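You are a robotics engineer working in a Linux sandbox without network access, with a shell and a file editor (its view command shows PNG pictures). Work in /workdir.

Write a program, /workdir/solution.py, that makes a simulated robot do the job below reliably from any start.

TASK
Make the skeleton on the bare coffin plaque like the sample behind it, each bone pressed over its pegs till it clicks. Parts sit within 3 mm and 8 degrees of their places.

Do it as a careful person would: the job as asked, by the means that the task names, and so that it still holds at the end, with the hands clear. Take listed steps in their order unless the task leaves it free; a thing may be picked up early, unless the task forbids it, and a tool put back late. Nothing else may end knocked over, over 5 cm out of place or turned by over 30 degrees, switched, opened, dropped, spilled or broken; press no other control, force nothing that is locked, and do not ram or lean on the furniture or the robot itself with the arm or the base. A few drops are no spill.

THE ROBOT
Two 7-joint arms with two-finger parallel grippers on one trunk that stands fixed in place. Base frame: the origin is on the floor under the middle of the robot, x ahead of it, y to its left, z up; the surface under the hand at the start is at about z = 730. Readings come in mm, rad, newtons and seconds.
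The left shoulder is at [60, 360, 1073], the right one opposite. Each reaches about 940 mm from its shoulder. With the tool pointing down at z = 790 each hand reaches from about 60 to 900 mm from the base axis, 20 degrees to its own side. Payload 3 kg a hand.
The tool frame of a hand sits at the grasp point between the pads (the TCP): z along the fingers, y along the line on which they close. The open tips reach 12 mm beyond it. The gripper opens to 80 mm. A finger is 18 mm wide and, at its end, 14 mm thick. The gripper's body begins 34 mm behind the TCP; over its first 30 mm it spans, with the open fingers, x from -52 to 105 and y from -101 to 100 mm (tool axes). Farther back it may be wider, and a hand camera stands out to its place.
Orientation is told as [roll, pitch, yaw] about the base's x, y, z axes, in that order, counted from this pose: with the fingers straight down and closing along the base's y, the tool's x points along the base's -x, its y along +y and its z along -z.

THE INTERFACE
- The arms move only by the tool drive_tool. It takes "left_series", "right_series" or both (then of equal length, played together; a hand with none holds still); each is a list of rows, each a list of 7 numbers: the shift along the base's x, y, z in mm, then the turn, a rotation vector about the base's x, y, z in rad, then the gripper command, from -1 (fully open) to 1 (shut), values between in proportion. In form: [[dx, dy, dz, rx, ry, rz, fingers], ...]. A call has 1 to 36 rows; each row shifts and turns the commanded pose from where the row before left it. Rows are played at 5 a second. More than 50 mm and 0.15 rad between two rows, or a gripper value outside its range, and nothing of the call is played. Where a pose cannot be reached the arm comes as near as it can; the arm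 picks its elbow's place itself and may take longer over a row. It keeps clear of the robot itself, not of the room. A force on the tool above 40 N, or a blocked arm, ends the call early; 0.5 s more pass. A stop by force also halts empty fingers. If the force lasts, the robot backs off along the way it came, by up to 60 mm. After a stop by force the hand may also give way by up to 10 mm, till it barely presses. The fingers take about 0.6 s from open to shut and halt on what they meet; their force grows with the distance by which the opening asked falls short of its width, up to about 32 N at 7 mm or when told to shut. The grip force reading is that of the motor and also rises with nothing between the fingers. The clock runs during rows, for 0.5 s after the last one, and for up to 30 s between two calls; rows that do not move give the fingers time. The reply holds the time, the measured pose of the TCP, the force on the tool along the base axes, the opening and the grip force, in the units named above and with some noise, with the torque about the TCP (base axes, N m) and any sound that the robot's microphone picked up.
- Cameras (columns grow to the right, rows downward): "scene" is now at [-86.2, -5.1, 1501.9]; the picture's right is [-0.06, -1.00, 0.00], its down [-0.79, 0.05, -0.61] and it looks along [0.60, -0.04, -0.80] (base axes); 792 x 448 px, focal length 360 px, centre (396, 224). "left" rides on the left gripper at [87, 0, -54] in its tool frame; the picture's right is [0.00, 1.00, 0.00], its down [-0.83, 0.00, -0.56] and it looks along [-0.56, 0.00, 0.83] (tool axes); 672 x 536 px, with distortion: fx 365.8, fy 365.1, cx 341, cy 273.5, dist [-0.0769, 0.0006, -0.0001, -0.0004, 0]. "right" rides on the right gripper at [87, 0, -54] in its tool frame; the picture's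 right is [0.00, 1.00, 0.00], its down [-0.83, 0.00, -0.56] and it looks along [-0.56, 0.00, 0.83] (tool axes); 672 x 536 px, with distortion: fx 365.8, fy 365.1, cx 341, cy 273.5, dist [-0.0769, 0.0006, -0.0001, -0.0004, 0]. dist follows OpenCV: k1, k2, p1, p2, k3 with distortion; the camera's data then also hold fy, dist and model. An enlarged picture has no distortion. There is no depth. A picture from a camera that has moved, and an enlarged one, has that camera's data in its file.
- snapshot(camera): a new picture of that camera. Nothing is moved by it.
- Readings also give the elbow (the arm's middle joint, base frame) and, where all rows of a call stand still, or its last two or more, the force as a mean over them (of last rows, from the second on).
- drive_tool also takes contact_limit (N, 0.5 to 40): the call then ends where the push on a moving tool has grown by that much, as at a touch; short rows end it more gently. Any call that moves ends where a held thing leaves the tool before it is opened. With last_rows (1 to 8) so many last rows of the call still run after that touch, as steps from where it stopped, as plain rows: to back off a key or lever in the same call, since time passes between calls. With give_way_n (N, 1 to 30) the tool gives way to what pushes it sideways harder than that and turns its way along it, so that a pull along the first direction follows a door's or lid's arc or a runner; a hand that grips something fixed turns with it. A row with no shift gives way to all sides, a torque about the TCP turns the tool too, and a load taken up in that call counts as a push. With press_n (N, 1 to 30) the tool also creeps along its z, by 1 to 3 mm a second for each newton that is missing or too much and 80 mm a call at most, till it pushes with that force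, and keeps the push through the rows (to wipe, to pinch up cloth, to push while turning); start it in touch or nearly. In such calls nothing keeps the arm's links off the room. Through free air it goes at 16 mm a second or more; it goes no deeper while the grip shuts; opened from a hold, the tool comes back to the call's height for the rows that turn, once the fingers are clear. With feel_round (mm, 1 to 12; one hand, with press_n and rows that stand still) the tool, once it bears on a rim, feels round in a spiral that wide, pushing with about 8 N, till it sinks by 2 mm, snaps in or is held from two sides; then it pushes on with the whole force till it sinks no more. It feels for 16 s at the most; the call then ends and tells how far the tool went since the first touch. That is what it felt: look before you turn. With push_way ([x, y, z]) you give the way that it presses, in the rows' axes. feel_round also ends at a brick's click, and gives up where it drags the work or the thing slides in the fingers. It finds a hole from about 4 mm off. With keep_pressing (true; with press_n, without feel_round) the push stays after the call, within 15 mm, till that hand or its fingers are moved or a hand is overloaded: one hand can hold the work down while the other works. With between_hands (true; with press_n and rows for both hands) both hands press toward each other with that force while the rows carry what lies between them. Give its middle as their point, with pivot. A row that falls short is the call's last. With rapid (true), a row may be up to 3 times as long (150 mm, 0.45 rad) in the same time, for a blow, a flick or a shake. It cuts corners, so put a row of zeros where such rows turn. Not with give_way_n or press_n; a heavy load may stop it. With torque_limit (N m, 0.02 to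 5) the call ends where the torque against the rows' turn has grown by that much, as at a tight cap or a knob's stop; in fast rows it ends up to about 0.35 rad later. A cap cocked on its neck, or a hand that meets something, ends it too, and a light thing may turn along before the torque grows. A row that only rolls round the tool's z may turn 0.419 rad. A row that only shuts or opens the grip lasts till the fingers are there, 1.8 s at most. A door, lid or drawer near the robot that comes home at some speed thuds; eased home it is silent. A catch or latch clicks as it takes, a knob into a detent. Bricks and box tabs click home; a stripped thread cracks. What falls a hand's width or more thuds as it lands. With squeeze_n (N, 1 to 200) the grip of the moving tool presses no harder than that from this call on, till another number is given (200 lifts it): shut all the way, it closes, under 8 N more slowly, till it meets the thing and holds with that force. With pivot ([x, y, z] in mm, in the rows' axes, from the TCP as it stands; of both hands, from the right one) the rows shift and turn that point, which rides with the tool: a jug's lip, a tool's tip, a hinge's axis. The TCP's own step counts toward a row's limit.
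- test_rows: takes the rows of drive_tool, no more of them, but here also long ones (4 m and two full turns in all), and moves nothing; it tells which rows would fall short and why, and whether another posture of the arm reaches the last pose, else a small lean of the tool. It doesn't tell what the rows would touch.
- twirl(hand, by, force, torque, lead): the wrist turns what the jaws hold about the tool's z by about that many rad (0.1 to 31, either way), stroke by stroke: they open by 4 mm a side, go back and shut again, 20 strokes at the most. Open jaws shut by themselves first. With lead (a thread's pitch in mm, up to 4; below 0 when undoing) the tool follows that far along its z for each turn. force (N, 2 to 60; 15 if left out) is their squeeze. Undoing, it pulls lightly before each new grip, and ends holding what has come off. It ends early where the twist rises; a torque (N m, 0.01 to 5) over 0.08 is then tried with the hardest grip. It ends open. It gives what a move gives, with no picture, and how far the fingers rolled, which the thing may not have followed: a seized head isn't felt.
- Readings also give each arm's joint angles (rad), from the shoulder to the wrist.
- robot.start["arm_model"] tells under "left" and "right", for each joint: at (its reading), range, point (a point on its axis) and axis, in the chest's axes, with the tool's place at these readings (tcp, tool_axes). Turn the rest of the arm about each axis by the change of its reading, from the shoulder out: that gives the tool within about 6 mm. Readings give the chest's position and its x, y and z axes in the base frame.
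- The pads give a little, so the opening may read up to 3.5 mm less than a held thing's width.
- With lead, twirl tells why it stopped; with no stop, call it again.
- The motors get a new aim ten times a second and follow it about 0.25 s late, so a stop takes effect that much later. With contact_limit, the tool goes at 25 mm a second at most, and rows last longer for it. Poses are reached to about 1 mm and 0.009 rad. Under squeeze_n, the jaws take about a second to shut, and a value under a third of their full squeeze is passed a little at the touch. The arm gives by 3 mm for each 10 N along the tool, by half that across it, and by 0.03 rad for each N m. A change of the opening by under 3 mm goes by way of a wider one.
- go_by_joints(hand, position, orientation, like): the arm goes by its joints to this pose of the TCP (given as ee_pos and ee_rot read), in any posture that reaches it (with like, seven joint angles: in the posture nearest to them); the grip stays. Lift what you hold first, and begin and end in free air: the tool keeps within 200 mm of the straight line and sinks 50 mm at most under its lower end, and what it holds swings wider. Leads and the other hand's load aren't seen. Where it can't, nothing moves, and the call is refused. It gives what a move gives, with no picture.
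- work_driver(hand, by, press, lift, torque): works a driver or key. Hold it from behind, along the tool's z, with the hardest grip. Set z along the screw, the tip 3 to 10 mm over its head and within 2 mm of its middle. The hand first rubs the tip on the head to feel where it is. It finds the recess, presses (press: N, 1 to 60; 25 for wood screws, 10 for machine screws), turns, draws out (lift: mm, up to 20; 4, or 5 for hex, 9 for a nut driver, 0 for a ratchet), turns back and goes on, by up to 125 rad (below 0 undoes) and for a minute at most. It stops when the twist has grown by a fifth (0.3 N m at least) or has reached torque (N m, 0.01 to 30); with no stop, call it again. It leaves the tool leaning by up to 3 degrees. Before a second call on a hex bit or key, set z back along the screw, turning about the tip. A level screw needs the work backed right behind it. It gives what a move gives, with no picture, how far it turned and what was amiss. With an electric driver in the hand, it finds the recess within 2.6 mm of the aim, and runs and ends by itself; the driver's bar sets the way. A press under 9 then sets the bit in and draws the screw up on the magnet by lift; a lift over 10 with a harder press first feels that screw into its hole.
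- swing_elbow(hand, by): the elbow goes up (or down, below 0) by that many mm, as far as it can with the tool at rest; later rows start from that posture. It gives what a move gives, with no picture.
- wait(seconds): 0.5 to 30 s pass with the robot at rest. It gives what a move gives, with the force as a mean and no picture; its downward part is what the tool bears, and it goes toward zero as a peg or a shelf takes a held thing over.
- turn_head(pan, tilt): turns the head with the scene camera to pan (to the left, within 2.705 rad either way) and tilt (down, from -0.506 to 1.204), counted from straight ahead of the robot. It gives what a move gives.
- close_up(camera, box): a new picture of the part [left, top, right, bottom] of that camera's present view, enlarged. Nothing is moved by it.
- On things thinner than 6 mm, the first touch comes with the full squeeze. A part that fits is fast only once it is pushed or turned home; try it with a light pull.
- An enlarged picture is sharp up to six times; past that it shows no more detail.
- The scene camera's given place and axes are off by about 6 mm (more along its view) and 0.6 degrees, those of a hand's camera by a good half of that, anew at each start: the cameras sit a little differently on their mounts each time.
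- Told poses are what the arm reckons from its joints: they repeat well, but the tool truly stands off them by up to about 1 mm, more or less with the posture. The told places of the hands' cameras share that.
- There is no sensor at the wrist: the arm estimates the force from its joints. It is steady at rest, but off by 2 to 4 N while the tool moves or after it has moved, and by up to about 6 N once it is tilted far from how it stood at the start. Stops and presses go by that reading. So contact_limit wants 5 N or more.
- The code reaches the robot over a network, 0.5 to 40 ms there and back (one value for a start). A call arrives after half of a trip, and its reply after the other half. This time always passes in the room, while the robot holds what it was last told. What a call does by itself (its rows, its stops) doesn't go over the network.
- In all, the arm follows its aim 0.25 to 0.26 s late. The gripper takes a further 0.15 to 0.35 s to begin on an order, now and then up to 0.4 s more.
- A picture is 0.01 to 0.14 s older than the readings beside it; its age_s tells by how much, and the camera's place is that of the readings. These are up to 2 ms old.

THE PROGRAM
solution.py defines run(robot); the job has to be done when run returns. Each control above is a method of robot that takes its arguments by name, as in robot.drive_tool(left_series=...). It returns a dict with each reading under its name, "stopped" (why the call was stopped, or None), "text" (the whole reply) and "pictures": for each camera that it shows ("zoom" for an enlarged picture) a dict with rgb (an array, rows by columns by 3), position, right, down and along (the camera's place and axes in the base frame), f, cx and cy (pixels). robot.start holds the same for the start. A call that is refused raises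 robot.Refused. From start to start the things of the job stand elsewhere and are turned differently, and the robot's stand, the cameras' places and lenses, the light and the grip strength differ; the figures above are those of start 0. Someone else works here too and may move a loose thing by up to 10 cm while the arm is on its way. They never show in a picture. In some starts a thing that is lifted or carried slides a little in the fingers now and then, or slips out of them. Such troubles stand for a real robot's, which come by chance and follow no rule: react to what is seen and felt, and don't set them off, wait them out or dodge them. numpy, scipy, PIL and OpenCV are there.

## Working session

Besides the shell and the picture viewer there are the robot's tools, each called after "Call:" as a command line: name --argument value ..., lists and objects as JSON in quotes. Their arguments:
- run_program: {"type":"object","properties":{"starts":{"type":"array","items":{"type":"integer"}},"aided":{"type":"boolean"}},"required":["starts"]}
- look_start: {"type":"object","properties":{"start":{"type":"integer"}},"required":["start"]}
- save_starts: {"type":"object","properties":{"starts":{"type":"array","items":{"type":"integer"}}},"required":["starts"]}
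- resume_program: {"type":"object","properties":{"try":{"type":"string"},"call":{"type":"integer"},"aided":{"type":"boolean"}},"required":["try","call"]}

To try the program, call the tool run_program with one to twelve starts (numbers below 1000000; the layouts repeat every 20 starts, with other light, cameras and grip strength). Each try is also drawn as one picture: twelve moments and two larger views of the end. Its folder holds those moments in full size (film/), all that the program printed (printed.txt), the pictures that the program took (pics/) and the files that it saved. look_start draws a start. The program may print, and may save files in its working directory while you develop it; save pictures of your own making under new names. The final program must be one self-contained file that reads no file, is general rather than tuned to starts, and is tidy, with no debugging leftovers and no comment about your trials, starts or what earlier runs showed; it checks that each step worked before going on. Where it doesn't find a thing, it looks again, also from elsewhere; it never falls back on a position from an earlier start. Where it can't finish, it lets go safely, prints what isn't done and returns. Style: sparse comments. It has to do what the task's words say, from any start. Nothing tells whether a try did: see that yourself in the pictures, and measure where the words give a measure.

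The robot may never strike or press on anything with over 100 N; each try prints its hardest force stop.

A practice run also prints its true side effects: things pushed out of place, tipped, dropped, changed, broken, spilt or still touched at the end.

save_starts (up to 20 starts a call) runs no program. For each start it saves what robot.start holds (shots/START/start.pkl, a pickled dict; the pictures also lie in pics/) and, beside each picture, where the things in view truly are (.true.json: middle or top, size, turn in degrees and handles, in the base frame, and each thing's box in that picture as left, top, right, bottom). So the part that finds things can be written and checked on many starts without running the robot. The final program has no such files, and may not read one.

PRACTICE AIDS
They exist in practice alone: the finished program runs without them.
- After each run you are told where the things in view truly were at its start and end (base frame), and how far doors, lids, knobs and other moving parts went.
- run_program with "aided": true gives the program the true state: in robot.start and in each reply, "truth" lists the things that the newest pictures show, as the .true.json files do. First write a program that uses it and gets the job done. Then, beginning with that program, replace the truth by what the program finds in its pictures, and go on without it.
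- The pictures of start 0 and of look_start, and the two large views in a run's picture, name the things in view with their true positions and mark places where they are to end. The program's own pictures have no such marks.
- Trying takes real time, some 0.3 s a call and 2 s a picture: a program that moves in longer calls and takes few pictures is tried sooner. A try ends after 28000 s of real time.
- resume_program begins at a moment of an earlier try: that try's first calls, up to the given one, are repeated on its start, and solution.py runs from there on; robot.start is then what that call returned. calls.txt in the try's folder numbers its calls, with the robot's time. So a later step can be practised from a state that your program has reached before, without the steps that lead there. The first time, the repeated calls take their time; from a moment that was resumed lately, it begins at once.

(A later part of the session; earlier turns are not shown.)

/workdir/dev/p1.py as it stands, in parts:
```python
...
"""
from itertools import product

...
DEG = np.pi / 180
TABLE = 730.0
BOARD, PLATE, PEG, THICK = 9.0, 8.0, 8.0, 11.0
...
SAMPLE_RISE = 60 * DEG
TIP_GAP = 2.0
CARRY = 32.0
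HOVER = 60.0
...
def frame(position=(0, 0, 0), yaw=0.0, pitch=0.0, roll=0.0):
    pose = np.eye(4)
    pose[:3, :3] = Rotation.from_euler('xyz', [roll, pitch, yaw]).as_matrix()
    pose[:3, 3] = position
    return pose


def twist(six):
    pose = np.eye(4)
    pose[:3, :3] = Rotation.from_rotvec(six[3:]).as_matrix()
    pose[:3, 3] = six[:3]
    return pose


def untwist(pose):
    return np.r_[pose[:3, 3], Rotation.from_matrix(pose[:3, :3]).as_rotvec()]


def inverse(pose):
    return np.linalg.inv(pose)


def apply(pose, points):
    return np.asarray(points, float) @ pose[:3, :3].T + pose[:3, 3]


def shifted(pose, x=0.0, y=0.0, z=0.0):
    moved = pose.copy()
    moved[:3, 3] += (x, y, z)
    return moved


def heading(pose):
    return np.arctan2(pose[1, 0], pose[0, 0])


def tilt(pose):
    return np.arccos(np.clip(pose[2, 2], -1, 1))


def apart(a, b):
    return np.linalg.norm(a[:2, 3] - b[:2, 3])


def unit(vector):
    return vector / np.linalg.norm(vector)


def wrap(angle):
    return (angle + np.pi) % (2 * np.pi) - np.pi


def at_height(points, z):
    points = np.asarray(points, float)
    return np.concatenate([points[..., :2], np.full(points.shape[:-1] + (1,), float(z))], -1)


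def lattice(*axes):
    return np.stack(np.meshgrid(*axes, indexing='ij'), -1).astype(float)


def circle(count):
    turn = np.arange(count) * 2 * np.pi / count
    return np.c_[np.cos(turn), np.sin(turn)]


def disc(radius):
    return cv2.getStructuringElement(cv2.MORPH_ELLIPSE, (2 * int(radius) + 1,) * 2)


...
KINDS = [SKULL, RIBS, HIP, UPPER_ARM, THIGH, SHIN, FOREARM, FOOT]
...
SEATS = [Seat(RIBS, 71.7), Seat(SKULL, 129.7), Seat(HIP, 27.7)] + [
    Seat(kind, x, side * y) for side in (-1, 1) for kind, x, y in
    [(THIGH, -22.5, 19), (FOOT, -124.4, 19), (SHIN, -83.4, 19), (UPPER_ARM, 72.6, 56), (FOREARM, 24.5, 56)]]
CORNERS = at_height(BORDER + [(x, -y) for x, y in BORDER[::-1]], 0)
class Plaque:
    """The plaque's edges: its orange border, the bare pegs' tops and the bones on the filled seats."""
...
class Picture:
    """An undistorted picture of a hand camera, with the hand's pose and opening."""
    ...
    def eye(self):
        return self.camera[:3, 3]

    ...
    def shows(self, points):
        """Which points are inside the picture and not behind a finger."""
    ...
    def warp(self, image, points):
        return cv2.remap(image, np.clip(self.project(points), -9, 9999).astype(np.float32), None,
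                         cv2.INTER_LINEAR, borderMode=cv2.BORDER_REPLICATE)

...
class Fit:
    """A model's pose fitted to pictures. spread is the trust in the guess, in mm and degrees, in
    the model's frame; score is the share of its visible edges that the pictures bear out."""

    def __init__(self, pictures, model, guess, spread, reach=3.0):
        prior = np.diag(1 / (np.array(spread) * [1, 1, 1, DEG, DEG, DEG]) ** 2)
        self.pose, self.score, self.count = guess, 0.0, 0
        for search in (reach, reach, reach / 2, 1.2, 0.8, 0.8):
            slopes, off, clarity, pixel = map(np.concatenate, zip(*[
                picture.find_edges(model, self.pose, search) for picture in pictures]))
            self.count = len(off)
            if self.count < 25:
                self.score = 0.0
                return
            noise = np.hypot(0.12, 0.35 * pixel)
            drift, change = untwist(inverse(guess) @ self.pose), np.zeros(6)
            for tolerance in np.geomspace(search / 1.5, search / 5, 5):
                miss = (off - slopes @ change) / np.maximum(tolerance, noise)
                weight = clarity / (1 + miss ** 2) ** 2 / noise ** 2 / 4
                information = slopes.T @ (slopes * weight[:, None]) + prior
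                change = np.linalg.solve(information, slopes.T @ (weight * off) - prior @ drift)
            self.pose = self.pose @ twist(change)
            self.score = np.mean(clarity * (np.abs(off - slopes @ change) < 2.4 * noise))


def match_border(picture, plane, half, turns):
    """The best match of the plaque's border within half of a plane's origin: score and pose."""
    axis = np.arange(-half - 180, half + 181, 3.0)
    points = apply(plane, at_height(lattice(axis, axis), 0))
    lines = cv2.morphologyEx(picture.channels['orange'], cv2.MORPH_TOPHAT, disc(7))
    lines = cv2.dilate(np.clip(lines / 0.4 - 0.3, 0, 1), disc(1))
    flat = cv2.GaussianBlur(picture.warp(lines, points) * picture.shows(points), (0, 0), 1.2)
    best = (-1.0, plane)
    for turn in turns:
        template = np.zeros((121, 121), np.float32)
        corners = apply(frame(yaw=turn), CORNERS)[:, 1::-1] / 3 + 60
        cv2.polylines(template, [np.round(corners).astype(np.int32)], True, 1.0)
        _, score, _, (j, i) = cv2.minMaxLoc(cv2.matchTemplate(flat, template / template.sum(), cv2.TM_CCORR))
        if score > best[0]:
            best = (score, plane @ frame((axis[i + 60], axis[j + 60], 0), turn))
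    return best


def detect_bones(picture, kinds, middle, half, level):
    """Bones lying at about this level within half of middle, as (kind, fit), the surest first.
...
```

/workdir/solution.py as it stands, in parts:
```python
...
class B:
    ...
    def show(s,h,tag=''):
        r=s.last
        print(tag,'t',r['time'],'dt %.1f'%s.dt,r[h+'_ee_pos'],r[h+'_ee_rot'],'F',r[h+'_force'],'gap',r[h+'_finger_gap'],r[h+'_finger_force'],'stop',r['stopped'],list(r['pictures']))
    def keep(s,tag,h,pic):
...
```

View /tmp/v/a.png

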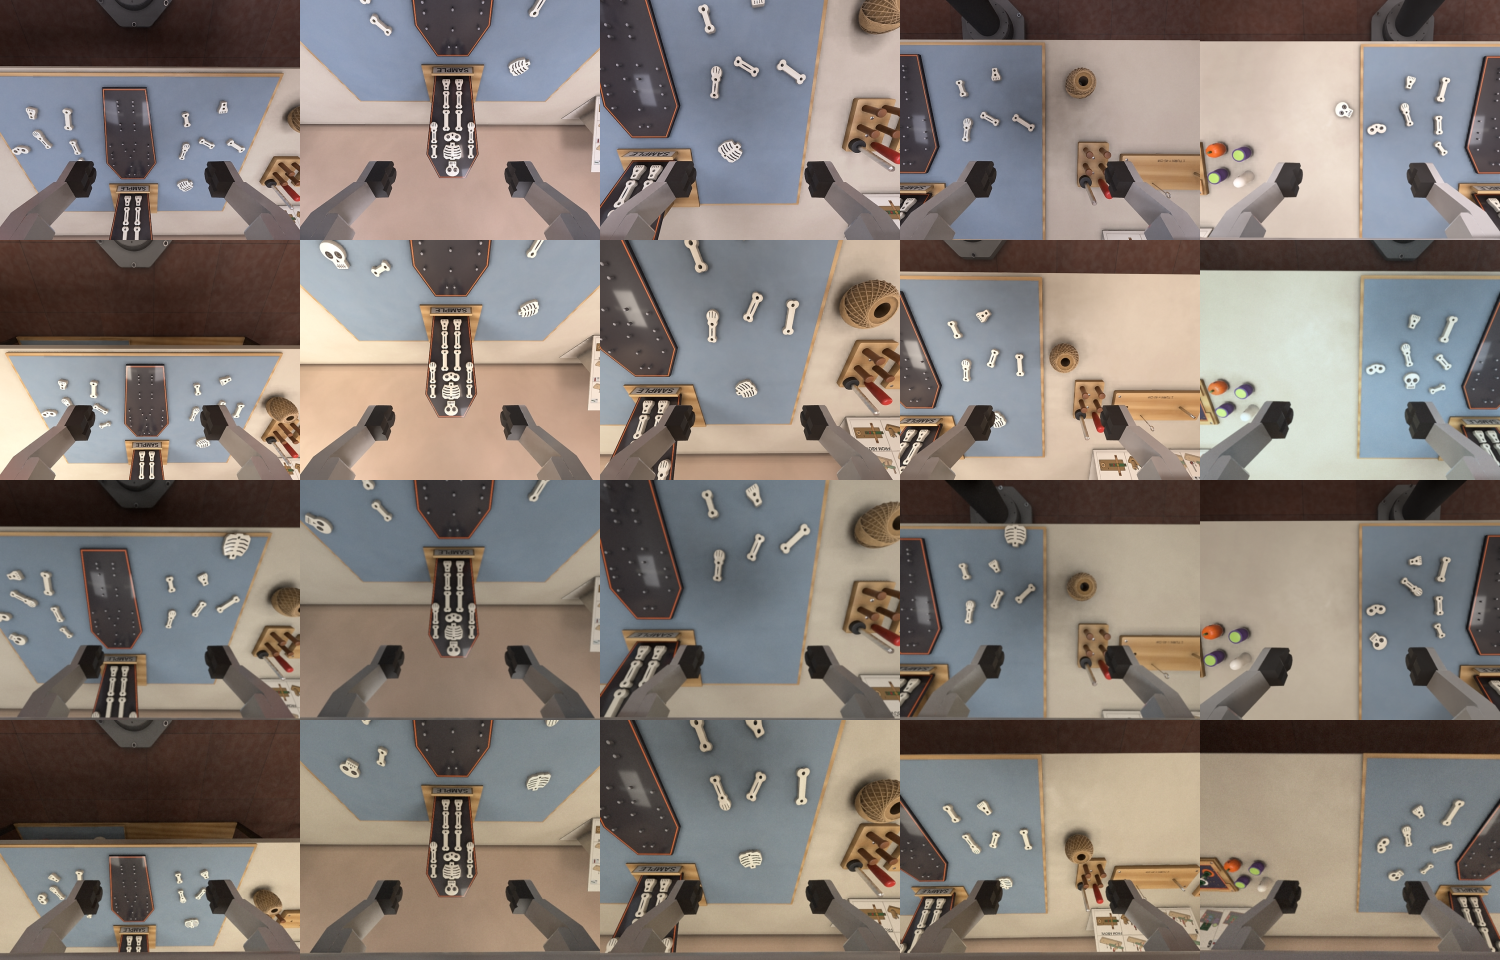

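```bash
cd /workdir; python3 - <<'E'
s=open('dev/p1.py').read()
s=s.replace('''    """The best match of the plaque's border within half of a plane's origin: score and pose."""
    axis = np.arange(-half - 180, half + 181, 3.0)
    points = apply(plane, at_height(lattice(axis, axis), 0))''','''    """The best match of the plaque's border within half (x, y) of a plane's origin: score and pose."""
    xs, ys = (np.arange(-h - 180, h + 181, 3.0) for h in half)
    points = apply(plane, at_height(lattice(xs, ys), 0))''').replace("frame((axis[i + 60], axis[j + 60], 0), turn)","frame((xs[i + 60], ys[j + 60], 0), turn)")
s=s.replace("from itertools import product","from collections import namedtuple\nfrom itertools import product")
s=s.replace('''    moved[:3, 3] += (x, y, z)''','''    moved[..., :3, 3] += (x, y, z)''')
s=s.replace('''    return vector / np.linalg.norm(vector)''','''    return vector / (np.linalg.norm(vector, axis=-1, keepdims=True) + 1e-12)


def dot(a, b):
    return (a * b).sum(-1)''')
open('dev/p1.py','w').write(s)
E
cat > dev/p2.py <<'E'


# ---------------------------------------------------------------- the room

def hand_points(gap):
    """Points on the hand that could touch something; the body's are given some room."""
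    fingers = [lattice(np.linspace(-9, 9, 5), side * (gap / 2 + np.array([0, 5, 10, 15])), [-12]) for side in (1, -1)]
    fingers += [lattice([-9, 9], side * (gap / 2 + np.array([0, 7, 15])), [-6, 0, 8]) for side in (1, -1)]
    body = [lattice([-36, 0, 36], np.linspace(-108, 108, 13), [32]),
            lattice([-38, 38], np.linspace(-108, 108, 7), [65, 100]),
            lattice([54], [-25, 0, 25], [48, 90]),
            lattice([-118, -97, -76], [-20, 0, 20], [48, 90])]
    wrist = [at_height(circle(12) * radius, z) for radius, z in ((90, 115), (90, 160), (70, 210), (65, 270))]
    return np.vstack([part.reshape(-1, 3) for part in fingers + body + wrist])


class Ground:
    """A height map of the work place, 1 mm a cell. Until it is surveyed, all of it counts as high."""
    ORIGIN, SIZE = np.array([0, -900]), (1400, 1800)

    def __init__(self):
        self.level = TABLE + BOARD
        self.fixed = np.full(self.SIZE, self.level + 110, np.float32)
        self.mat = np.zeros(self.SIZE, np.uint8)
        self.heights = self.fixed
        self.sample = None

    def cells(self, points):
        cells = np.clip(np.round(points[..., :2] - self.ORIGIN).astype(int), 0, np.array(self.SIZE) - 1)
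        return cells[..., 0], cells[..., 1]

    def paint(self, image, points, value):
        cv2.fillPoly(image, [np.stack(self.cells(points)[::-1], 1).astype(np.int32)], float(value))

    def add_sample(self, place):
        """place: on the mat under the middle of the leaning sample."""
        self.sample = place
        for x in range(-112, 92, 2):
            height = np.clip((x + 105) * np.tan(SAMPLE_RISE), 40, 300)
            self.paint(self.fixed, apply(place, [(x, -95, 0), (x, 95, 0), (95, 95, 0), (95, -95, 0)]), self.level + height)

    def survey(self, pictures, plaque, bones):
        """Finds the mat, and bounds the things around it: a point is free if in some picture
        nothing but plain mat or table lies behind it."""
        step = 5
        grid = lattice(*[np.arange(0, n, step) + o + step // 2 for n, o in zip(self.SIZE, self.ORIGIN)])
        rises = np.arange(0, 160, 10)
        free = np.zeros((len(rises),) + grid.shape[:2], bool)
        mat = np.zeros(grid.shape[:2], bool)
        beside = apply(plaque, at_height(lattice(np.arange(-150, 151, 10), [-130, -110, 110, 130]), -PLATE))
        for picture in pictures:
            logs = np.log(cv2.GaussianBlur(picture.rgb, (0, 0), 1.2) + 12)
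            blueness = logs[..., 2] - logs[..., 0]
            known = picture.shows(beside)
            blue = np.median(picture.warp(blueness, beside)[known]) if known.any() else 0.2
            rough = np.hypot(*np.gradient(logs, axis=(0, 1))).max(-1) > 0.02
            _, labels, stats, _ = cv2.connectedComponentsWithStats((~rough & (blueness > blue - 0.65)).astype(np.uint8))
            plain = (labels > 0) & (stats[labels, cv2.CC_STAT_AREA] > 4000)
            points = at_height(grid, self.level)
            mat |= (picture.warp(np.float32(plain & (blueness > blue - 0.13)), points) > 0.5) & picture.shows(points)
            for i, rise in enumerate(rises):
                points = at_height(grid, self.level + rise)
                free[i] |= (picture.warp(np.float32(plain), points) > 0.9) & picture.shows(points)
        top = np.where(free, -BOARD, rises[:, None, None] + 10).max(0)
        top[top > rises[-1]] = 300
        self.fixed = np.kron(self.level + top, np.ones((step, step))).astype(np.float32)
        for bone in bones:
            around = apply(bone.pose, at_height(circle(24) * 62, 0))
            self.paint(self.fixed, around, self.level - BOARD)
        mat = cv2.morphologyEx(mat.astype(np.uint8), cv2.MORPH_OPEN, disc(3)) > 0
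        mat &= np.linalg.norm(grid - plaque[:2, 3], axis=-1) < 600
        middle, size, turn = cv2.minAreaRect(np.vstack([grid[mat], beside.reshape(-1, 3)[:, :2]]).astype(np.float32))
        self.paint(self.mat, cv2.boxPoints((middle, size, turn)), 1)
        self.paint(self.fixed, cv2.boxPoints((middle, np.add(size, 24), turn)), self.level)
        self.add_sample(self.sample)

    def furnish(self, plaque, filled, bones):
        self.heights = self.fixed.copy()
        face = plaque[2, 3]
        self.paint(self.heights, apply(plaque, CORNERS * [1.03, 1.07, 1]), face)
        for seat in SEATS:
            if seat in filled:
                self.paint(self.heights, apply(plaque @ seat.pose, seat.kind.rim), face + THICK)
            else:
                for hole in seat.kind.holes:
                    self.paint(self.heights, apply(plaque @ seat.pose, at_height(hole + circle(8) * 3, 0)), face + PEG)
        for bone in bones:
            rim = apply(bone.pose, bone.kind.rim + 2 * bone.kind.rim_normals)
            self.paint(self.heights, rim, rim[:, 2].max() + THICK)

    def overlap(self, poses, points):
        """How deep the lowest of the hand's points lies in the map, for each pose."""
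        world = points @ np.swapaxes(poses[..., :3, :3], -1, -2) + poses[..., None, :3, 3]
        return np.maximum((self.heights[self.cells(world)] - world[..., 2]).max(-1), 0)

    def free_spots(self):
        flat = (self.mat > 0) & (self.heights < self.level + 1)
        room = cv2.distanceTransform(flat.astype(np.uint8), cv2.DIST_L2, 5)
        return np.argwhere(room[::30, ::30] > 50) * 30 + self.ORIGIN


# ---------------------------------------------------------------- the arms

NEVER = 1000.0


def interpolate(a, b, stride, extra_turns=0):
    """The poses after a, up to b, one for each row."""
    start, end = (Rotation.from_matrix(p[:3, :3]).as_euler('xyz') for p in (a, b))
    turn = wrap(end - start) + [0, 0, 2 * np.pi * extra_turns]
    shift = b[:3, 3] - a[:3, 3]
    count = int(max(np.linalg.norm(shift) / stride, np.linalg.norm(turn) / 0.125)) + 1
    return [frame(a[:3, 3] + t * shift, *(start + t * turn)[::-1]) for t in np.arange(1, count + 1) / count]


class Arm:
    def __init__(self, robot, name):
        self.robot, self.name = robot, name
        self.side = 1 if name == 'left' else -1
        self.shoulder = np.add(robot.start['chest position'], robot.start['arm_model'][name]['point'][0])
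        self.rest = frame((self.shoulder[0] + 260, self.shoulder[1] + 120 * self.side, TABLE + 250))
        self.mount = np.eye(4)
        self.opening = 80.0
        self.snapped = False
        self.read(robot.start)

    def read(self, reply):
        self.pose = frame(reply[self.name + '_ee_pos'], *reply[self.name + '_ee_rot'][::-1])
        self.gap = reply[self.name + '_finger_gap']
        self.force = np.array(reply[self.name + '_force'])
        self.snapped |= any(line.startswith('heard') and ('snap' in line or 'click' in line)
                            for line in reply['text'].split('\n'))

    def posture(self, poses):
        """For an elbow-up arm: a cost that grows toward its limits, and the last joint's angle."""
        along = -poses[..., :3, 2]
        flange = poses[..., :3, 3] - 207 * along - self.shoulder
        forearm = flange
        for _ in range(6):
            offset = unit(forearm - dot(forearm, along)[..., None] * along)
            wrist = flange - 88 * offset
            span, outward = np.linalg.norm(wrist, axis=-1), unit(wrist * [1, 1, 0])
            fold = np.arccos(np.clip((span ** 2 + 392.8 ** 2 - 326.6 ** 2) / (2 * 392.8 * span), -1, 1))
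            slope = (np.arcsin(wrist[..., 2] / span) - fold - 0.21)[..., None]
            forearm = np.cos(slope) * outward + np.sin(slope) * [0, 0, 1]
        bend = np.arccos(np.clip(dot(forearm, along), -1, 1))
        roll = np.arccos(np.clip(dot(np.cross(offset, along), np.cross([0, 0, 1], outward)), -1, 1))
        last = wrap(self.side * np.arctan2(-dot(offset, poses[..., :3, 1]), dot(offset, poses[..., :3, 0])) + 0.79)
        cost = sum(np.maximum(excess, 0) ** 2 for excess in (
            (span - 675) / 20, (340 - span) / 40, (0.45 - bend) / 0.15, (roll - 1.0) / 0.25, (np.abs(last) - 2.3) / 0.15))
        return cost + NEVER * ((span > 715) | (span < 250) | (np.abs(last) > 2.68) | (roll > 1.9)), last

    def rows(self, path, start):
        grip = float(np.clip(1 - self.opening / 40, -1, 1))
        return [(b[:3, 3] - a[:3, 3]).tolist() + Rotation.from_matrix(b[:3, :3] @ a[:3, :3].T).as_rotvec().tolist()
                + [grip] for a, b in zip([start] + path, path)]

    def can_follow(self, path):
        rows = self.rows(path[::-(len(path) // 36 + 1)][::-1], self.pose)
        try:
            return 'fall short' not in self.robot.test_rows(**{self.name + '_series': rows})['text']
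        except self.robot.Refused:
            return False

    def follow(self, path, still=1, **options):
        """Drives through the poses; tells whether the arm got through without a stop."""
        rows = self.rows(path + [path[-1]] * still, self.pose)
        for i in range(0, len(rows), 36):
            reply = self.robot.drive_tool(**{self.name + '_series': rows[i:i + 36]}, **options)
            self.read(reply)
            if reply['stopped']:
                return False
        return True

    def move(self, goal, stride=30, still=1, **options):
        return self.follow(interpolate(self.pose, goal, stride), still, **options)

    def rise(self, by):
        return self.move(shifted(self.pose, z=by), 15)

    def set_fingers(self, opening):
        self.opening = min(opening, 80)
        self.follow([self.pose], 3)

    def picture(self, zoom=1.0, row=268):
        half_width, half_height = 336 / zoom, 268 / zoom
        row = np.clip(row, half_height, 536 - half_height)
        box = [round(v) for v in (336 - half_width, row - half_height, 336 + half_width, row + half_height)]
        return Picture(self.robot.close_up(camera=self.name, box=box)['pictures']['zoom'], self)

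    def bearing(self, point):
        return np.arctan2(point[1] - self.shoulder[1], point[0] - self.shoulder[0])


def viewpoint(target, distance, yaw, lean):
    """The hand's pose whose camera looks at target from this distance."""
    return frame(target, yaw, lean) @ frame(np.array([-0.562, 0, 0.827]) * distance + [87, 0, -54])


def hold_pose(grip, flip, lean):
    """The hand's pose in a bone's frame, with the lowest corner of the fingers just off the ground."""
    x, turn, _ = grip
    rise = 12 * np.cos(lean) + 9 * abs(np.sin(lean)) + TIP_GAP
    return frame((x, 0, 0), turn * DEG + flip * np.pi) @ frame((4 * np.sin(lean), 0, rise), pitch=lean)
E
cat > dev/p3.py <<'E'


# ---------------------------------------------------------------- the job

class GiveUp(Exception):
    pass


class Bone:
    def __init__(self, kind, pose):
        self.kind, self.pose = kind, pose


# hold: the hand in the bone's frame. goal: the bone's pose on the mat, or its turn on the seat.
Plan = namedtuple('Plan', 'cost key arm hold width opening goal to_seat')


class Job:
    def __init__(self, robot):
        self.arms = [Arm(robot, 'left'), Arm(robot, 'right')]
        self.ground = Ground()
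        self.plaque = None
        self.bones, self.filled, self.unclicked = [], [], []
        self.held = None

    # ---- getting about

    def route(self, arm, start, goal, opening):
        """Paths from start to goal with their costs, the best first."""
        points = hand_points(opening)
        if self.held:
            points = np.vstack([points, apply(self.held.pose, self.held.kind.rim[::5])])
        stride = 30 if self.held else 40
        top = max(start[2, 3], goal[2, 3])
        middle = (start[:3, 3] + goal[:3, 3]) / 2
        inward = unit((arm.rest[:3, 3] - middle) * [1, 0.3, 0])
        ways = []
        for lift, back in product((0, 50, 130), (0, 80, 180)):
            via = [shifted(p, *(inward * back + [0, 0, (top + lift - p[2, 3]) * (lift > 0)])) for p in (start, goal)]
            raised = [shifted(p, z=v[2, 3] - p[2, 3]) for p, v in zip((start, goal), via)]
            stops = [start, raised[0], *via, raised[1], goal]
            for extra_turns in (0, 1, -1):
                path = []
                for i, (a, b) in enumerate(zip(stops, stops[1:])):
                    if i == 2 or not np.allclose(a, b):
                        path += interpolate(a, b, stride, extra_turns * (i == 2))
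                cost, last = arm.posture(np.array([start] + path))
                if np.abs(np.diff(last)).max() < 2:
                    depth = self.ground.overlap(np.array(path), points).max()
                    ways.append((cost[1:].max() + 10 * depth + 0.1 * len(path) + 0.03 * lift * bool(self.held), path))
        return sorted(ways, key=lambda way: way[0])

    def travel(self, arm, goal):
        for other in self.arms:
            if other is not arm and apart(other.pose, other.rest) > 30:
                self.park(other)
        self.ground.furnish(self.plaque, self.filled, self.bones)
        for cost, path in self.route(arm, arm.pose, goal, arm.gap if self.held else arm.opening)[:6]:
            if cost < NEVER and arm.can_follow(path):
                return arm.follow(path) and np.linalg.norm(arm.pose[:3, 3] - goal[:3, 3]) < 8
        return False

    def park(self, arm):
        self.ground.furnish(self.plaque, self.filled, self.bones)
        ways = self.route(arm, arm.pose, arm.rest, arm.opening)
        path = next((path for _, path in ways[:6] if arm.can_follow(path)), None)
        if path is None or not arm.follow(path):
            arm.rise(max(arm.rest[2, 3] - arm.pose[2, 3], 10))
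            arm.read(arm.robot.go_by_joints(hand=arm.name, position=arm.rest[:3, 3].tolist(), orientation=[0, 0, 0]))

    def look(self, arm, target, distance, turn=0.0, leans=(30, 20, 10, 0, -10), zoom=1.0):
        """A picture of target from as near to above as the arm can get, or None."""
        self.ground.furnish(self.plaque, self.filled, self.bones)
        bearing = arm.bearing(target)
        options = list(product(range(len(leans)), range(0, 301, 25)))
        poses = np.array([shifted(viewpoint(target, distance, bearing + turn * DEG * arm.side, leans[i] * DEG),
                                  -back * np.cos(bearing), -back * np.sin(bearing)) for i, back in options])
        costs = arm.posture(poses)[0] + 10 * self.ground.overlap(poses, hand_points(80)) + np.dot(options, [0.6, 0.02])
        arm.opening = 80
        if any(self.travel(arm, poses[i]) for i in np.argsort(costs)[:3]):
            return arm.picture(zoom)
        return None

    def nearer_arm(self, point):
        return min(self.arms, key=lambda arm: np.linalg.norm(arm.shoulder[:2] - point[:2]))

    # ---- finding things

    def find_plaque(self):
        for arm in self.arms:
            arm.move(arm.rest, 40)
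        for arm, (x, y, turn, lean) in product(self.arms, [(400, 80, 0, 0), (450, 200, 0, -15), (350, 0, 0, 20)]):
            arm.move(frame((x, y * arm.side, TABLE + 290), turn, lean * DEG), 40)
            fit = self.search_plaque(arm.picture(), frame((650, 0, self.ground.level + PLATE)), 400)
            if fit:
                self.plaque = frame(fit.pose[:3, 3] * [1, 1, 0] + [0, 0, self.ground.level + PLATE], heading(fit.pose))
                return arm
            arm.move(arm.rest, 40)
        raise GiveUp('the plaque was not found')

    def search_plaque(self, picture, near, half, spread=(10, 10, 5, 0.5, 0.5, 4)):
        match, pose = match_border(picture, near, (half, half), np.arange(-180, 180, 4) * DEG)
        fit = Fit([picture], Plaque(self.filled), pose, spread, 8)
        return fit if match > 0.15 and fit.score > 0.3 else None

    def find_sample(self, arm):
        middle = apply(self.plaque, [300, 0, 143])
        for distance, turn in ((440, 0), (500, 15), (500, -15)):
            arm.move(viewpoint(middle, distance, turn * DEG, -30 * DEG), 40)
            picture = arm.picture(1.3)
            match, pose = max((match_border(picture, frame(middle + [x, 0, 0], pitch=-SAMPLE_RISE), (6, 150), [0])
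                               for x in range(-120, 121, 8)), key=lambda found: found[0])
            if match > 0.15:
                self.ground.add_sample(frame((*pose[:2, 3], self.ground.level)))
                return
        raise GiveUp('the sample was not found')

    def calibrate(self, arm):
        """Finds how the camera sits on its mount from views of the plaque at several turns of the hand."""
        marks = np.vstack([CORNERS] + [apply(seat.pose, at_height(seat.kind.holes, PEG)) for seat in SEATS])
        for _ in range(3):
            views = []
            for turn, lean, distance in ((0, 5, 230), (60, 28, 260), (0, 33, 270), (-80, 28, 260), (-160, 20, 260)):
                picture = self.look(arm, apply(self.plaque, [-30, 0, 0]), distance, turn, (lean,), 1.15)
                fit = picture and self.search_plaque(picture, self.plaque, 130, (10, 10, 10, 1, 1, 4))
                if fit:
                    seen = marks[picture.shows(apply(fit.pose, marks))]
                    views.append((picture.told, seen, apply(inverse(picture.camera) @ fit.pose, seen)))
                    self.plaque = frame((*fit.pose[:2, 3], self.plaque[2, 3]), heading(fit.pose))

            def misses(x):
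                parts = []
                for told, seen, local in views:
                    model = apply(inverse(told @ twist(x[:6])) @ frame(x[6:9], x[9]), seen)
                    parts.append((model * local[:, 2:] / model[:, 2:] - local).ravel() / np.sqrt(len(seen)))
                return np.concatenate(parts)

            def residuals(x):
                return np.r_[misses(x) / 0.25, x[:3] / 5, x[3:6] / 0.006, np.arctan((x[8] - self.plaque[2, 3]) / 3) * 3]

            if len(views) >= 4:
                x = least_squares(residuals, np.r_[untwist(arm.mount), self.plaque[:3, 3], heading(self.plaque)]).x
                if np.linalg.norm(misses(x)) / np.sqrt(len(views)) < 1.2:
                    arm.mount, self.plaque = twist(x[:6]), frame(x[6:9], x[9])
                    self.ground.level = x[8] - PLATE
                    return
        raise GiveUp(f'the {arm.name} camera could not be calibrated')

    def settled(self, pose):
        """A bone's pose, laid flat on the mat, the table or the plaque where it was seen so."""
        for level in self.ground.level + np.array([0, -BOARD, PLATE]):
            if abs(pose[2, 3] - level) < 3.5 and tilt(pose) < 6 * DEG:
                return frame((*pose[:2, 3], level), heading(pose))
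        return pose

    def note_bones(self, picture, middle, half, level=None):
        """Enters the loose bones that the picture shows around middle."""
        for kind, fit in detect_bones(picture, KINDS, middle, half, level or self.ground.level):
            at_sample = np.abs(apply(inverse(self.ground.sample), fit.pose[:3, 3])[:2]).max() < 105
            if at_sample or any(apart(self.plaque @ seat.pose, fit.pose) < 12 for seat in self.filled):
                continue
            rough = self.ground.level - BOARD * (fit.pose[2, 3] < self.ground.level - 6.5)
            flat = frame((*fit.pose[:2, 3], rough), heading(fit.pose))
            on_plaque = np.abs(apply(inverse(self.plaque), fit.pose[:3, 3])[:2] / [175, 90]).max() < 1
            pose = fit.pose if on_plaque else Fit([picture], kind, flat, (8, 8, .1, .1, .1, 5), 5).pose
            same = [bone for bone in self.bones if apart(bone.pose, pose) < 20]
            if not same or fit.score > getattr(same[0], 'score', 0):
                self.bones = [bone for bone in self.bones if bone not in same] + [Bone(kind, pose)]
                self.bones[-1].score = fit.score

    def scan(self, arm, target, distance, turn=0.0, zoom=1.2):
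        picture = self.look(arm, target, distance, turn, zoom=zoom)
        if picture:
            self.note_bones(picture, target, distance * 0.8)
        return picture

    def survey(self, first):
        pictures = []
        for arm in sorted(self.arms, key=lambda arm: arm is not first):
            self.calibrate(arm)
            for x, y, distance, zoom in ((-80, 250, 290, 1.15), (120, 250, 290, 1.15), (20, 430, 370, 1.0)):
                pictures.append(self.scan(arm, apply(self.plaque, [x, y * arm.side, 0]), distance, zoom=zoom))
        self.ground.survey([picture for picture in pictures if picture], self.plaque, self.bones)

    def loose_bone(self, seat, last_seen):
        """A loose bone for the seat, from its own side if there are two; looks about if none is known."""
        needed = sum(other.kind is seat.kind and other not in self.filled for other in SEATS)
        spots = [(last_seen, 220, 0), (last_seen, 300, -60)] if last_seen is not None else []
        spots += [(apply(self.plaque, [x, y, 0]), 260, turn) for turn in (0, -50)
                  for y in (0, 220, -220, 400, -400) for x in (-110, 90)]
        while True:
            known = [bone for bone in self.bones if bone.kind is seat.kind]
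            if len(known) >= needed or (known and len(spots) < 20):
                return min(known, key=lambda bone: apart(bone.pose, self.plaque @ seat.pose @ frame((0, 5 * seat.pose[1, 3], 0))))
            if not spots:
                return None
            target, distance, turn = spots.pop(0)
            self.scan(self.nearer_arm(target), target, distance, turn)

    def track_plaque(self, picture, covered=None):
        fit = Fit([picture], Plaque(self.filled, covered), self.plaque, (2, 2, 0.7, 0.25, 0.25, 1), 3.5)
        if fit.score < 0.4:
            return False
        self.plaque = fit.pose
        return True

    def refind_plaque(self, arm):
        for distance, turn in ((280, 0), (350, -50), (350, 40)):
            picture = self.look(arm, self.plaque[:3, 3], distance, turn)
            fit = picture and self.search_plaque(picture, self.flat_plaque(), 200, (10, 10, 0.7, 0.25, 0.25, 4))
            if fit:
                self.plaque = fit.pose
                return
        raise GiveUp('the plaque was lost from sight')

    def flat_plaque(self):
        return frame((*self.plaque[:2, 3], self.ground.level + PLATE), heading(self.plaque))

    # ---- planning

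    def effort(self, arm, poses, opening):
        return (np.maximum(arm.posture(poses)[0], arm.posture(shifted(poses, z=HOVER))[0])
                + 10 * self.ground.overlap(poses, hand_points(opening)))

    def pickups(self, bone, grips, leans, banned):
        """Ways to take the bone from where it lies, as plans without a goal."""
        for arm, grip, flip, (lean, dislike), room in product(self.arms, grips, (0, 1), leans.items(), (18, 8)):
            key, opening = (arm.name, grip, flip, lean), min(grip[2] + room, 80)
            hold = hold_pose(grip, flip, lean * DEG)
            cost = self.effort(arm, bone.pose @ hold, opening) + dislike + 2 * (room < 10) + 0.03 * abs(grip[1])
            yield Plan(cost + 15 * banned.count(key), key, arm, hold, grip[2], opening, None, False)

    def plans(self, bone, seat, banned, detours):
        """The bone goes straight to its seat, or by way of a free spot from which it can be taken well."""
        self.ground.furnish(self.plaque, self.filled, [other for other in self.bones if other is not bone])
        direct, placings = [], []
        for plan in self.pickups(bone, bone.kind.seat_grips, {30: 0, 22: 1.5, 15: 3.5, 37: 2}, banned):
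            for turn in [np.eye(4), frame(yaw=np.pi)][:1 + bone.kind.reversible]:
                cost = self.effort(plan.arm, self.flat_plaque() @ seat.pose @ turn @ plan.hold, plan.width + 6)
                direct.append(plan._replace(cost=plan.cost + cost + 30 * (tilt(bone.pose) > 0.05), goal=turn, to_seat=True))
                placings.append((cost + abs(plan.key[3] - 30) / 5 + 15 * banned.count(plan.key), plan))
        direct.sort(key=lambda plan: plan.cost)
        if direct[0].cost < 5:
            return direct
        spots = np.array([frame((x, y, self.ground.level), turn * DEG)
                          for x, y in self.ground.free_spots() for turn in range(0, 360, 30)]).reshape(-1, 4, 4)
        onward = np.full(len(spots), NEVER)
        for cost, plan in sorted(placings, key=lambda item: item[0])[:12:2]:
            onward = np.minimum(onward, cost + self.effort(plan.arm, spots @ plan.hold, plan.width + 18))
        onward += 0.003 * np.linalg.norm(spots[:, :2, 3] - (self.plaque @ seat.pose)[:2, 3], axis=1)
        leans = {15: 0, 0: 0.5, 30: 0.5, -10: 2, 38: 2, 45: 4}
        fetches = []
        for plan in sorted(self.pickups(bone, bone.kind.grips, leans, banned), key=lambda plan: plan.cost)[:10]:
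            costs = onward + self.effort(plan.arm, spots @ plan.hold, plan.width + 12)
            costs += 0.004 * np.linalg.norm(spots[:, :2, 3] - bone.pose[:2, 3], axis=1)
            costs += 0.5 * np.arccos(np.clip(dot(spots[:, :3, 0], bone.pose[:3, 0]), -1, 1))
            if len(costs):
                fetches.append(plan._replace(cost=plan.cost + costs.min() + 5 + 4 * detours, goal=spots[costs.argmin()]))
        return sorted(direct + fetches, key=lambda plan: plan.cost)

    def landing(self, plan, seat):
        return self.plaque @ seat.pose @ plan.goal if plan.to_seat else plan.goal

    def carried(self, pose, bone_pose):
        return shifted(pose, z=max(self.ground.level + CARRY - bone_pose[2, 3], 18))

    def rehearse(self, plan, bone, seat):
        """Whether the arm, now over the bone, can follow the rest of the plan."""
        grasp, landing = bone.pose @ plan.hold, self.landing(plan, seat)
        release = landing @ plan.hold
        ways = self.route(plan.arm, self.carried(grasp, bone.pose), self.carried(release, landing), plan.width)
        return any(cost < NEVER and plan.arm.can_follow([grasp] + path + [release]) for cost, path in ways[:3])

    # ---- handling

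    def sight(self, arm, bone):
        """Measures the bone from close by; tells whether it still lies where it was known to."""
        picture, before = arm.picture(1.5), bone.pose
        found = [fit for _, fit in detect_bones(picture, [bone.kind], before[:2, 3], 110, before[2, 3])
                 if all(apart(other.pose, fit.pose) > 15 for other in self.bones if other is not bone)
                 and all(apart(self.plaque @ seat.pose, fit.pose) > 12 for seat in self.filled)]
        if not found:
            self.bones.remove(bone)
            return False
        pose = min(found, key=lambda fit: apart(fit.pose, before)).pose
        if bone.kind.reversible and pose[:2, 0] @ before[:2, 0] < 0:
            pose = pose @ frame(yaw=np.pi)
        pose = self.settled(Fit([picture], bone.kind, pose, (3, 3, 6, 6, 6, 3), 2).pose)
        bone.pose = Fit([picture], bone.kind, pose, (3, 3, .05, .05, .05, 3), 2.5).pose
        change = untwist(inverse(before) @ bone.pose)
        return np.linalg.norm(change[:3]) < 7 and np.linalg.norm(change[3:]) < 7 * DEG

    def view_held(self, arm, picture, spread):
        """Fits the held bone in the picture; tells whether it is seen between the fingers."""
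        kind, guess = self.held.kind, arm.pose @ self.held.pose
        fit = Fit([picture], kind, guess, spread, 2.5)
        if fit.score < 0.6:
            guesses = [arm.pose @ frame(pitch=pitch * DEG) @ self.held.pose @ frame((x, 0, z), yaw * DEG)
                       for x, z, pitch, yaw in [(0, 0, 0, 0), (4, 0, 0, 0), (-4, 0, 0, 0), (0, -4, 0, 0), (0, 0, 12, 0),
                                                (0, 0, -12, 0), (0, 0, 0, 10), (0, 0, 0, -10)]]
            fits = [Fit([picture], kind, guess, (4, 2, 3, 3, 10, 8), 3) for guess in guesses]
            fit = max([fit] + [other for other in fits if other.score > fit.score + 0.08], key=lambda fit: fit.score)
        if fit.score > 0.4:
            self.held.pose = inverse(arm.pose) @ fit.pose
        return fit.score > 0.4

    def pick(self, plan, bone):
        arm, grasp = plan.arm, bone.pose @ plan.hold
        self.bones.remove(bone)
        if not (arm.move(shifted(grasp, z=16), 15, 0) and arm.move(grasp, 4, contact_limit=9)):
            arm.rise(HOVER)
            self.bones.append(bone)
            return False
        arm.set_fingers(0)
        self.held = Bone(bone.kind, inverse(arm.pose) @ bone.pose)
        if not (-4 < arm.gap - plan.width < 5 and self.view_held(arm, arm.picture(1.3, 536), (2, 2, .2, .4, .4, 4))):
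            self.let_go(arm, plan.opening)
            return False
        self.grip_gap = arm.gap
        return arm.move(self.carried(arm.pose, bone.pose), 10) or self.abort(arm, plan)

    def holding(self, arm):
        return self.held is not None and arm.gap > self.grip_gap - 4

    def let_go(self, arm, opening):
        """Opens the fingers and draws back, with the bone entered where it was left."""
        self.bones.append(Bone(self.held.kind, self.settled(arm.pose @ self.held.pose)))
        self.held = None
        arm.set_fingers(opening)
        arm.rise(HOVER)

    def abort(self, arm, plan):
        """After a mishap on the way: puts the bone down on the mat, or notes that it is lost."""
        if self.holding(arm):
            self.ground.furnish(self.plaque, self.filled, self.bones)
            now = arm.pose @ self.held.pose
            spots = np.array([frame((x, y, self.ground.level), heading(now)) for x, y in self.ground.free_spots()])
            costs = self.effort(arm, spots @ inverse(self.held.pose), plan.width + 12)
            for i in np.argsort(costs + 0.02 * np.linalg.norm(spots[:, :2, 3] - now[:2, 3], axis=1))[:4]:
                if self.holding(arm) and self.put_down(arm, spots[i], plan.width):
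                    return False
            if self.holding(arm):
                arm.move(shifted(arm.pose, z=self.ground.level - (arm.pose @ self.held.pose)[2, 3]), 3, contact_limit=6)
                self.let_go(arm, plan.width + 8)
                return False
        self.last_seen = (arm.pose @ self.held.pose)[:3, 3] * [1, 1, 0] + [0, 0, self.ground.level]
        self.held = None
        arm.rise(HOVER)
        return False

    def put_down(self, arm, spot, width):
        if not self.travel(arm, self.carried(spot @ inverse(self.held.pose), spot)) or not self.holding(arm):
            return False
        self.view_held(arm, arm.picture(1.3, 536), (1, 1, 1, 1, 3, 2))
        release = spot @ inverse(self.held.pose)
        arm.move(shifted(release, z=12), 10, 0)
        arm.move(shifted(release, z=-0.5), 3, contact_limit=6)
        self.let_go(arm, width + 12)
        return True

    def aim(self, plan, seat):
        """The hand's pose that seats the held bone, from one picture of both; None if either isn't seen."""
        arm = plan.arm
        picture = arm.picture(1.15, 536)
        if self.holding(arm) and self.view_held(arm, picture, (1, 1, .4, .5, 1, 2)) and self.track_plaque(picture, seat):
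            return self.landing(plan, seat) @ inverse(self.held.pose)
        return None

    def press_on(self, plan, seat):
        """Brings the held bone over its pegs and presses it home; tells whether it is on them."""
        arm = plan.arm
        landing = self.landing(plan, seat)
        if not self.travel(arm, self.carried(landing @ inverse(self.held.pose), landing)):
            return self.abort(arm, plan)
        arm.snapped = False
        for attempt in range(4):
            goal = self.aim(plan, seat)
            if goal is not None:
                arm.move(shifted(goal, z=PEG + 4), 5)
                goal = self.aim(plan, seat)
            if goal is None:
                arm.rise(15)
                self.abort(arm, plan)
                self.refind_plaque(arm)
                return False
            arm.move(shifted(goal, z=PEG + 1.5), 2)
            unloaded = arm.force[2]
            arm.move(shifted(goal, z=PEG - 3), 1.5, 3)
            blocked = arm.force[2] - unloaded > 4.5 or arm.pose[2, 3] - goal[2, 3] > PEG - 1.2
            if blocked and attempt >= 2:
                arm.follow([arm.pose], 2, press_n=10, push_way=[0, 0, -1], feel_round=3)
                blocked = arm.pose[2, 3] - goal[2, 3] > PEG - 2
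            if not blocked:
                return self.push_home(arm, goal, seat, plan.width)
            arm.rise(14)
        return self.abort(arm, plan)

    def push_home(self, arm, goal, seat, width):
        depth = 0 if arm.snapped else arm.pose[2, 3] - goal[2, 3]
        arm.move(shifted(arm.pose, z=-depth - 2.5), 1.5, 2)
        for _ in range(3):
            if not arm.snapped and arm.force[2] < 22:
                arm.move(shifted(arm.pose, z=-1.5), 1, 2)
        clicked = arm.snapped
        arm.move(shifted(arm.pose, z=np.clip(arm.force[2] / 4, 0.1, 6)), 3, 0)
        self.let_go(arm, width + 6)
        bone = self.bones.pop()
        picture = arm.picture(1.3)
        self.track_plaque(picture, seat)
        if not clicked and not self.sits(picture, seat):
            self.bones.append(bone)
            return False
        self.filled.append(seat)
        if not clicked:
            self.unclicked.append(seat)
        return True

    def sits(self, picture, seat):
        place = self.plaque @ seat.pose
        fit = Fit([picture], seat.kind, place, (2, 2, 2, 1, 1, 3), 2.5)
        miss = untwist(inverse(place) @ fit.pose)
        return fit.score > 0.55 and np.hypot(*miss[:2]) < 2 and miss[2] < 3 and abs(miss[5]) < 4 * DEG

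    def fill(self, seat):
        banned, detours, self.last_seen = [], 0, None
        for _ in range(16):
            bone = self.loose_bone(seat, self.last_seen)
            if bone is None:
                return
            plan = self.plans(bone, seat, banned, detours)[0]
            arm, self.last_seen = plan.arm, bone.pose[:3, 3]
            if plan.cost >= NEVER:
                return
            arm.opening = plan.opening
            if not self.travel(arm, shifted(bone.pose @ plan.hold, z=HOVER)):
                banned.append(plan.key)
            elif not self.sight(arm, bone):
                continue
            elif not self.rehearse(plan, bone, seat) or not self.pick(plan, bone):
                banned.append(plan.key)
            elif plan.to_seat:
                if self.press_on(plan, seat):
                    return
            elif self.put_down(arm, plan.goal, plan.width):
                detours += 1
            else:
                self.abort(arm, plan)

    def inspect(self):
        """Looks the finished skeleton over, and strikes out the seats whose bones aren't in place."""
        good = set()
        for x, turn in ((-80, 0), (70, 0), (-80, -50), (70, -50)):
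            target = apply(self.plaque, [x, 0, 0])
            picture = self.look(self.nearer_arm(target), target, 220, turn, zoom=1.25)
            if picture and self.track_plaque(picture):
                good |= {seat for seat in self.filled if self.sits(picture, seat)}
            if good >= set(self.filled):
                break
        self.filled = [seat for seat in self.filled if seat in good]

    def work(self):
        first = self.find_plaque()
        self.find_sample(first)
        self.survey(first)
        for _ in range(2):
            for seat in SEATS:
                if seat not in self.filled:
                    self.fill(seat)
            self.inspect()
            if len(self.filled) == len(SEATS):
                return


def run(robot):
    job = Job(robot)
    try:
        job.work()
    except GiveUp as reason:
        print('Stopped:', reason)
    for arm in job.arms:
        if job.plaque is not None and apart(arm.pose, arm.rest) > 30:
            job.park(arm)
    missing = [seat.name for seat in SEATS if seat not in job.filled or seat in job.unclicked]
    print('Not done: ' + ', '.join(missing) if missing else 'All bones clicked home and were seen in place.')
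E
cat > dev/dbg.py <<'E'


# ======== debug hooks
import time as _t, pickle as _pk, traceback as _tb
np.set_printoptions(precision=2,suppress=True,linewidth=220)
_log=open('log.txt','w'); _S=dict(t=0,truth=[],n=0); _pics=[]
def _p(*a): print('%6.1f'%_S['t'],*a,file=_log,flush=True)
def _P6(T): x=untwist(T); x[3:]/=DEG; return x
def _wrap(cls,name,after):
    f=getattr(cls,name)
    def g(*a,**k):
        r=f(*a,**k); after(r,*a,**k); return r
    setattr(cls,name,g)
def _read(r,self,reply):
    _S['t']=reply['time']; _S['q']=reply[self.name+'_joint angles']
    if reply.get('truth'): _S['truth']=reply['truth']
    h=[l for l in reply['text'].split('\n') if l.startswith('heard')]
    if reply['stopped'] or h: _p('   !!',self.name,reply['stopped'],h,self.pose[:3,3],self.force,self.gap)
_wrap(Arm,'read',_read)
def _pic(r,self,*a,**k):
    _pics.append(dict(told=r.told,mount=self.mount,hand=r.hand,gap=r.gap,f=r.f,centre=r.centre,t=_S['t'])); r.n=len(_pics)-1; _S['n']=r.n
_wrap(Arm,'picture',_pic)
_fi=Fit.__init__
def _fit(self,pictures,model,guess,spread,reach=3.0):
    _fi(self,pictures,model,guess,spread,reach); _S['fit']=self
    import inspect
    who=inspect.stack()[1].function
    if who in('detect_bones','note_bones','<listcomp>'): return
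    _pics[pictures[0].n].setdefault('fits',[]).append((who,getattr(model,'name',None) or ([SEATS.index(s) for s in model.filled],model.covered and SEATS.index(model.covered)),guess,self.pose,self.score))
    _p('      fit',who,getattr(model,'name','plaque'),'#%d'%pictures[0].n,'%.2f'%self.score,self.count,_P6(inverse(guess)@self.pose))
Fit.__init__=_fit
_wrap(Job,'calibrate',lambda r,s,arm:_p('calib',arm.name,_P6(arm.mount),_P6(s.plaque)))
_wrap(Job,'find_sample',lambda r,s,arm:_p('sample',s.ground.sample[:2,3]-s.plaque[:2,3]))
def _sv(r,s,f):
    _p('bones',[(b.kind.name[:4],np.round(b.pose[:3,3]).tolist()) for b in s.bones])
    s.ground.furnish(s.plaque,s.filled,s.bones); cv2.imwrite('ground.png',np.clip((s.ground.heights-720)*1.4,0,255).astype(np.uint8)[::-2,::-2])
_wrap(Job,'survey',_sv)
_wrap(Job,'plans',lambda r,s,b,seat,*a:_p('PLAN',seat.name,_P6(b.pose)[[0,1,2,5]],'%.1f'%r[0].cost,r[0].key,'seat' if r[0].to_seat else _P6(r[0].goal)[[0,1,5]]))
_wrap(Job,'travel',lambda r,s,arm,g:r or _p('  travel FAILED',arm.name,_P6(g),_P6(arm.pose)))
_wrap(Arm,'can_follow',lambda r,s,p:r or _p('  cannot follow',s.name,_P6(p[-1])))
for _n in ('sight','rehearse','view_held','track_plaque','sits'): _wrap(Job,_n,lambda r,*a,_n=_n,**k:r or _p('  ',_n,'FALSE'))
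_wrap(Job,'pick',lambda r,s,plan,b:_p('  pick',r,'gap',plan.arm.gap,'of',plan.width,_S['q']))
_wrap(Job,'abort',lambda r,*a:_p('  ABORT'))
_wrap(Job,'scan',lambda r,s,arm,t,*a,**k:_p('  scan',arm.name,t,r is not None,len(s.bones)))
_wrap(Job,'press_on',lambda r,s,plan,seat:_p('  PRESSED',seat.name,r,plan.arm.snapped,_S['q']))
def _aim(r,s,plan,seat): _S['goal']=r
_wrap(Job,'aim',_aim)
def _mv(r,s,goal,stride=30,*a,**k):
    if stride<=2 and _S.get('goal') is not None: _p('     at',s.pose[:3,3]-_S['goal'][:3,3],_P6(inverse(_S['goal'])@s.pose)[3:],'F',s.force)
_wrap(Arm,'move',_mv)
_run=run
def run(robot):
    t=_t.time()
    try: _run(robot)
    finally:
        _pk.dump(_pics,open('pics.pkl','wb')); _p('END real %.0f s'%(_t.time()-t))
E
cat > dev/build.sh <<'E'
cd /workdir
if [ "$1" = final ]; then cat dev/p1.py dev/p2.py dev/p3.py > solution.py; else cat dev/p1.py dev/p2.py dev/p3.py dev/dbg.py $1 > solution.py; fi
cat dev/p1.py dev/p2.py dev/p3.py > dev/sol.py; python3 -c "import ast;ast.parse(open('solution.py').read())"
E
sh dev/build.sh
```

```text
(no output)
```

Call:
run_program --starts '[0]' --aided true

```text
start 0: the program ran to its end; ended at 44 s after 32 calls; force stops 0; side effects: none; picture: runs/007_start0/film.png
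truly, at the start (base frame, mm): coffin plaque middle [525.0, -65.0, 747.0], turned -90.0 degrees; skull middle [347.0, -212.0, 744.0], turned -159.0 degrees; rib cage middle [625.0, 246.0, 744.0], turned -131.0 degrees; hip bone middle [555.0, -400.0, 744.0], turned -80.0 degrees; upper arm bone middle [466.0, 83.0, 744.0], turned 122.0 degrees; upper arm bone middle [635.0, -230.0, 744.0], turned -120.0 degrees; forearm bone middle [561.0, 102.0, 744.0], turned -100.0 degrees; forearm bone middle [512.0, -324.0, 744.0], turned 170.0 degrees; thigh bone middle [525.0, 265.0, 744.0], turned -82.0 degrees; thigh bone middle [450.0, -225.0, 744.0], turned -102.0 degrees; shin bone middle [533.0, 163.0, 744.0], turned 0.0 degrees; shin bone middle [531.0, -214.0, 744.0], turned 11.0 degrees; foot bone middle [437.0, 178.0, 744.0], turned -60.0 degrees; foot bone middle [432.0, -314.0, 744.0], turned -105.0 degrees; skeleton kit board middle [620.0, -65.0, 734.0], turned -90.0 degrees; skeleton sample middle [815.0, -65.0, 884.0], turned -90.0 degrees
truly, at the end (base frame, mm): coffin plaque middle [525.0, -65.0, 747.0], turned -90.0 degrees; skull middle [347.0, -212.0, 744.0], turned -159.0 degrees; rib cage middle [625.0, 246.0, 744.0], turned -131.0 degrees; hip bone middle [555.0, -400.0, 744.0], turned -80.0 degrees; upper arm bone middle [466.0, 83.0, 744.0], turned 122.0 degrees; upper arm bone middle [635.0, -230.0, 744.0], turned -120.0 degrees; forearm bone middle [561.0, 102.0, 744.0], turned -100.0 degrees; forearm bone middle [512.0, -324.0, 744.0], turned 170.0 degrees; thigh bone middle [525.0, 265.0, 744.0], turned -82.0 degrees; thigh bone middle [450.0, -225.0, 744.0], turned -102.0 degrees; shin bone middle [533.0, 163.0, 744.0], turned 0.0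 degrees; shin bone middle [531.0, -214.0, 744.0], turned 11.0 degrees; foot bone middle [437.0, 178.0, 744.0], turned -60.0 degrees; foot bone middle [432.0, -314.0, 744.0], turned -105.0 degrees; ball of twine middle [452.0, 385.0, 766.0], turned -103.0 degrees; winding peg middle [615.0, 472.0, 761.0], turned -90.0 degrees
Stopped: the right camera could not be calibrated
Not done: rib cage, skull, hip bone, right thigh bone, right foot bone, right shin bone, right upper arm bone, right forearm bone, left thigh bone, left foot bone, left shin bone, left upper arm bone, left forearm bone
```

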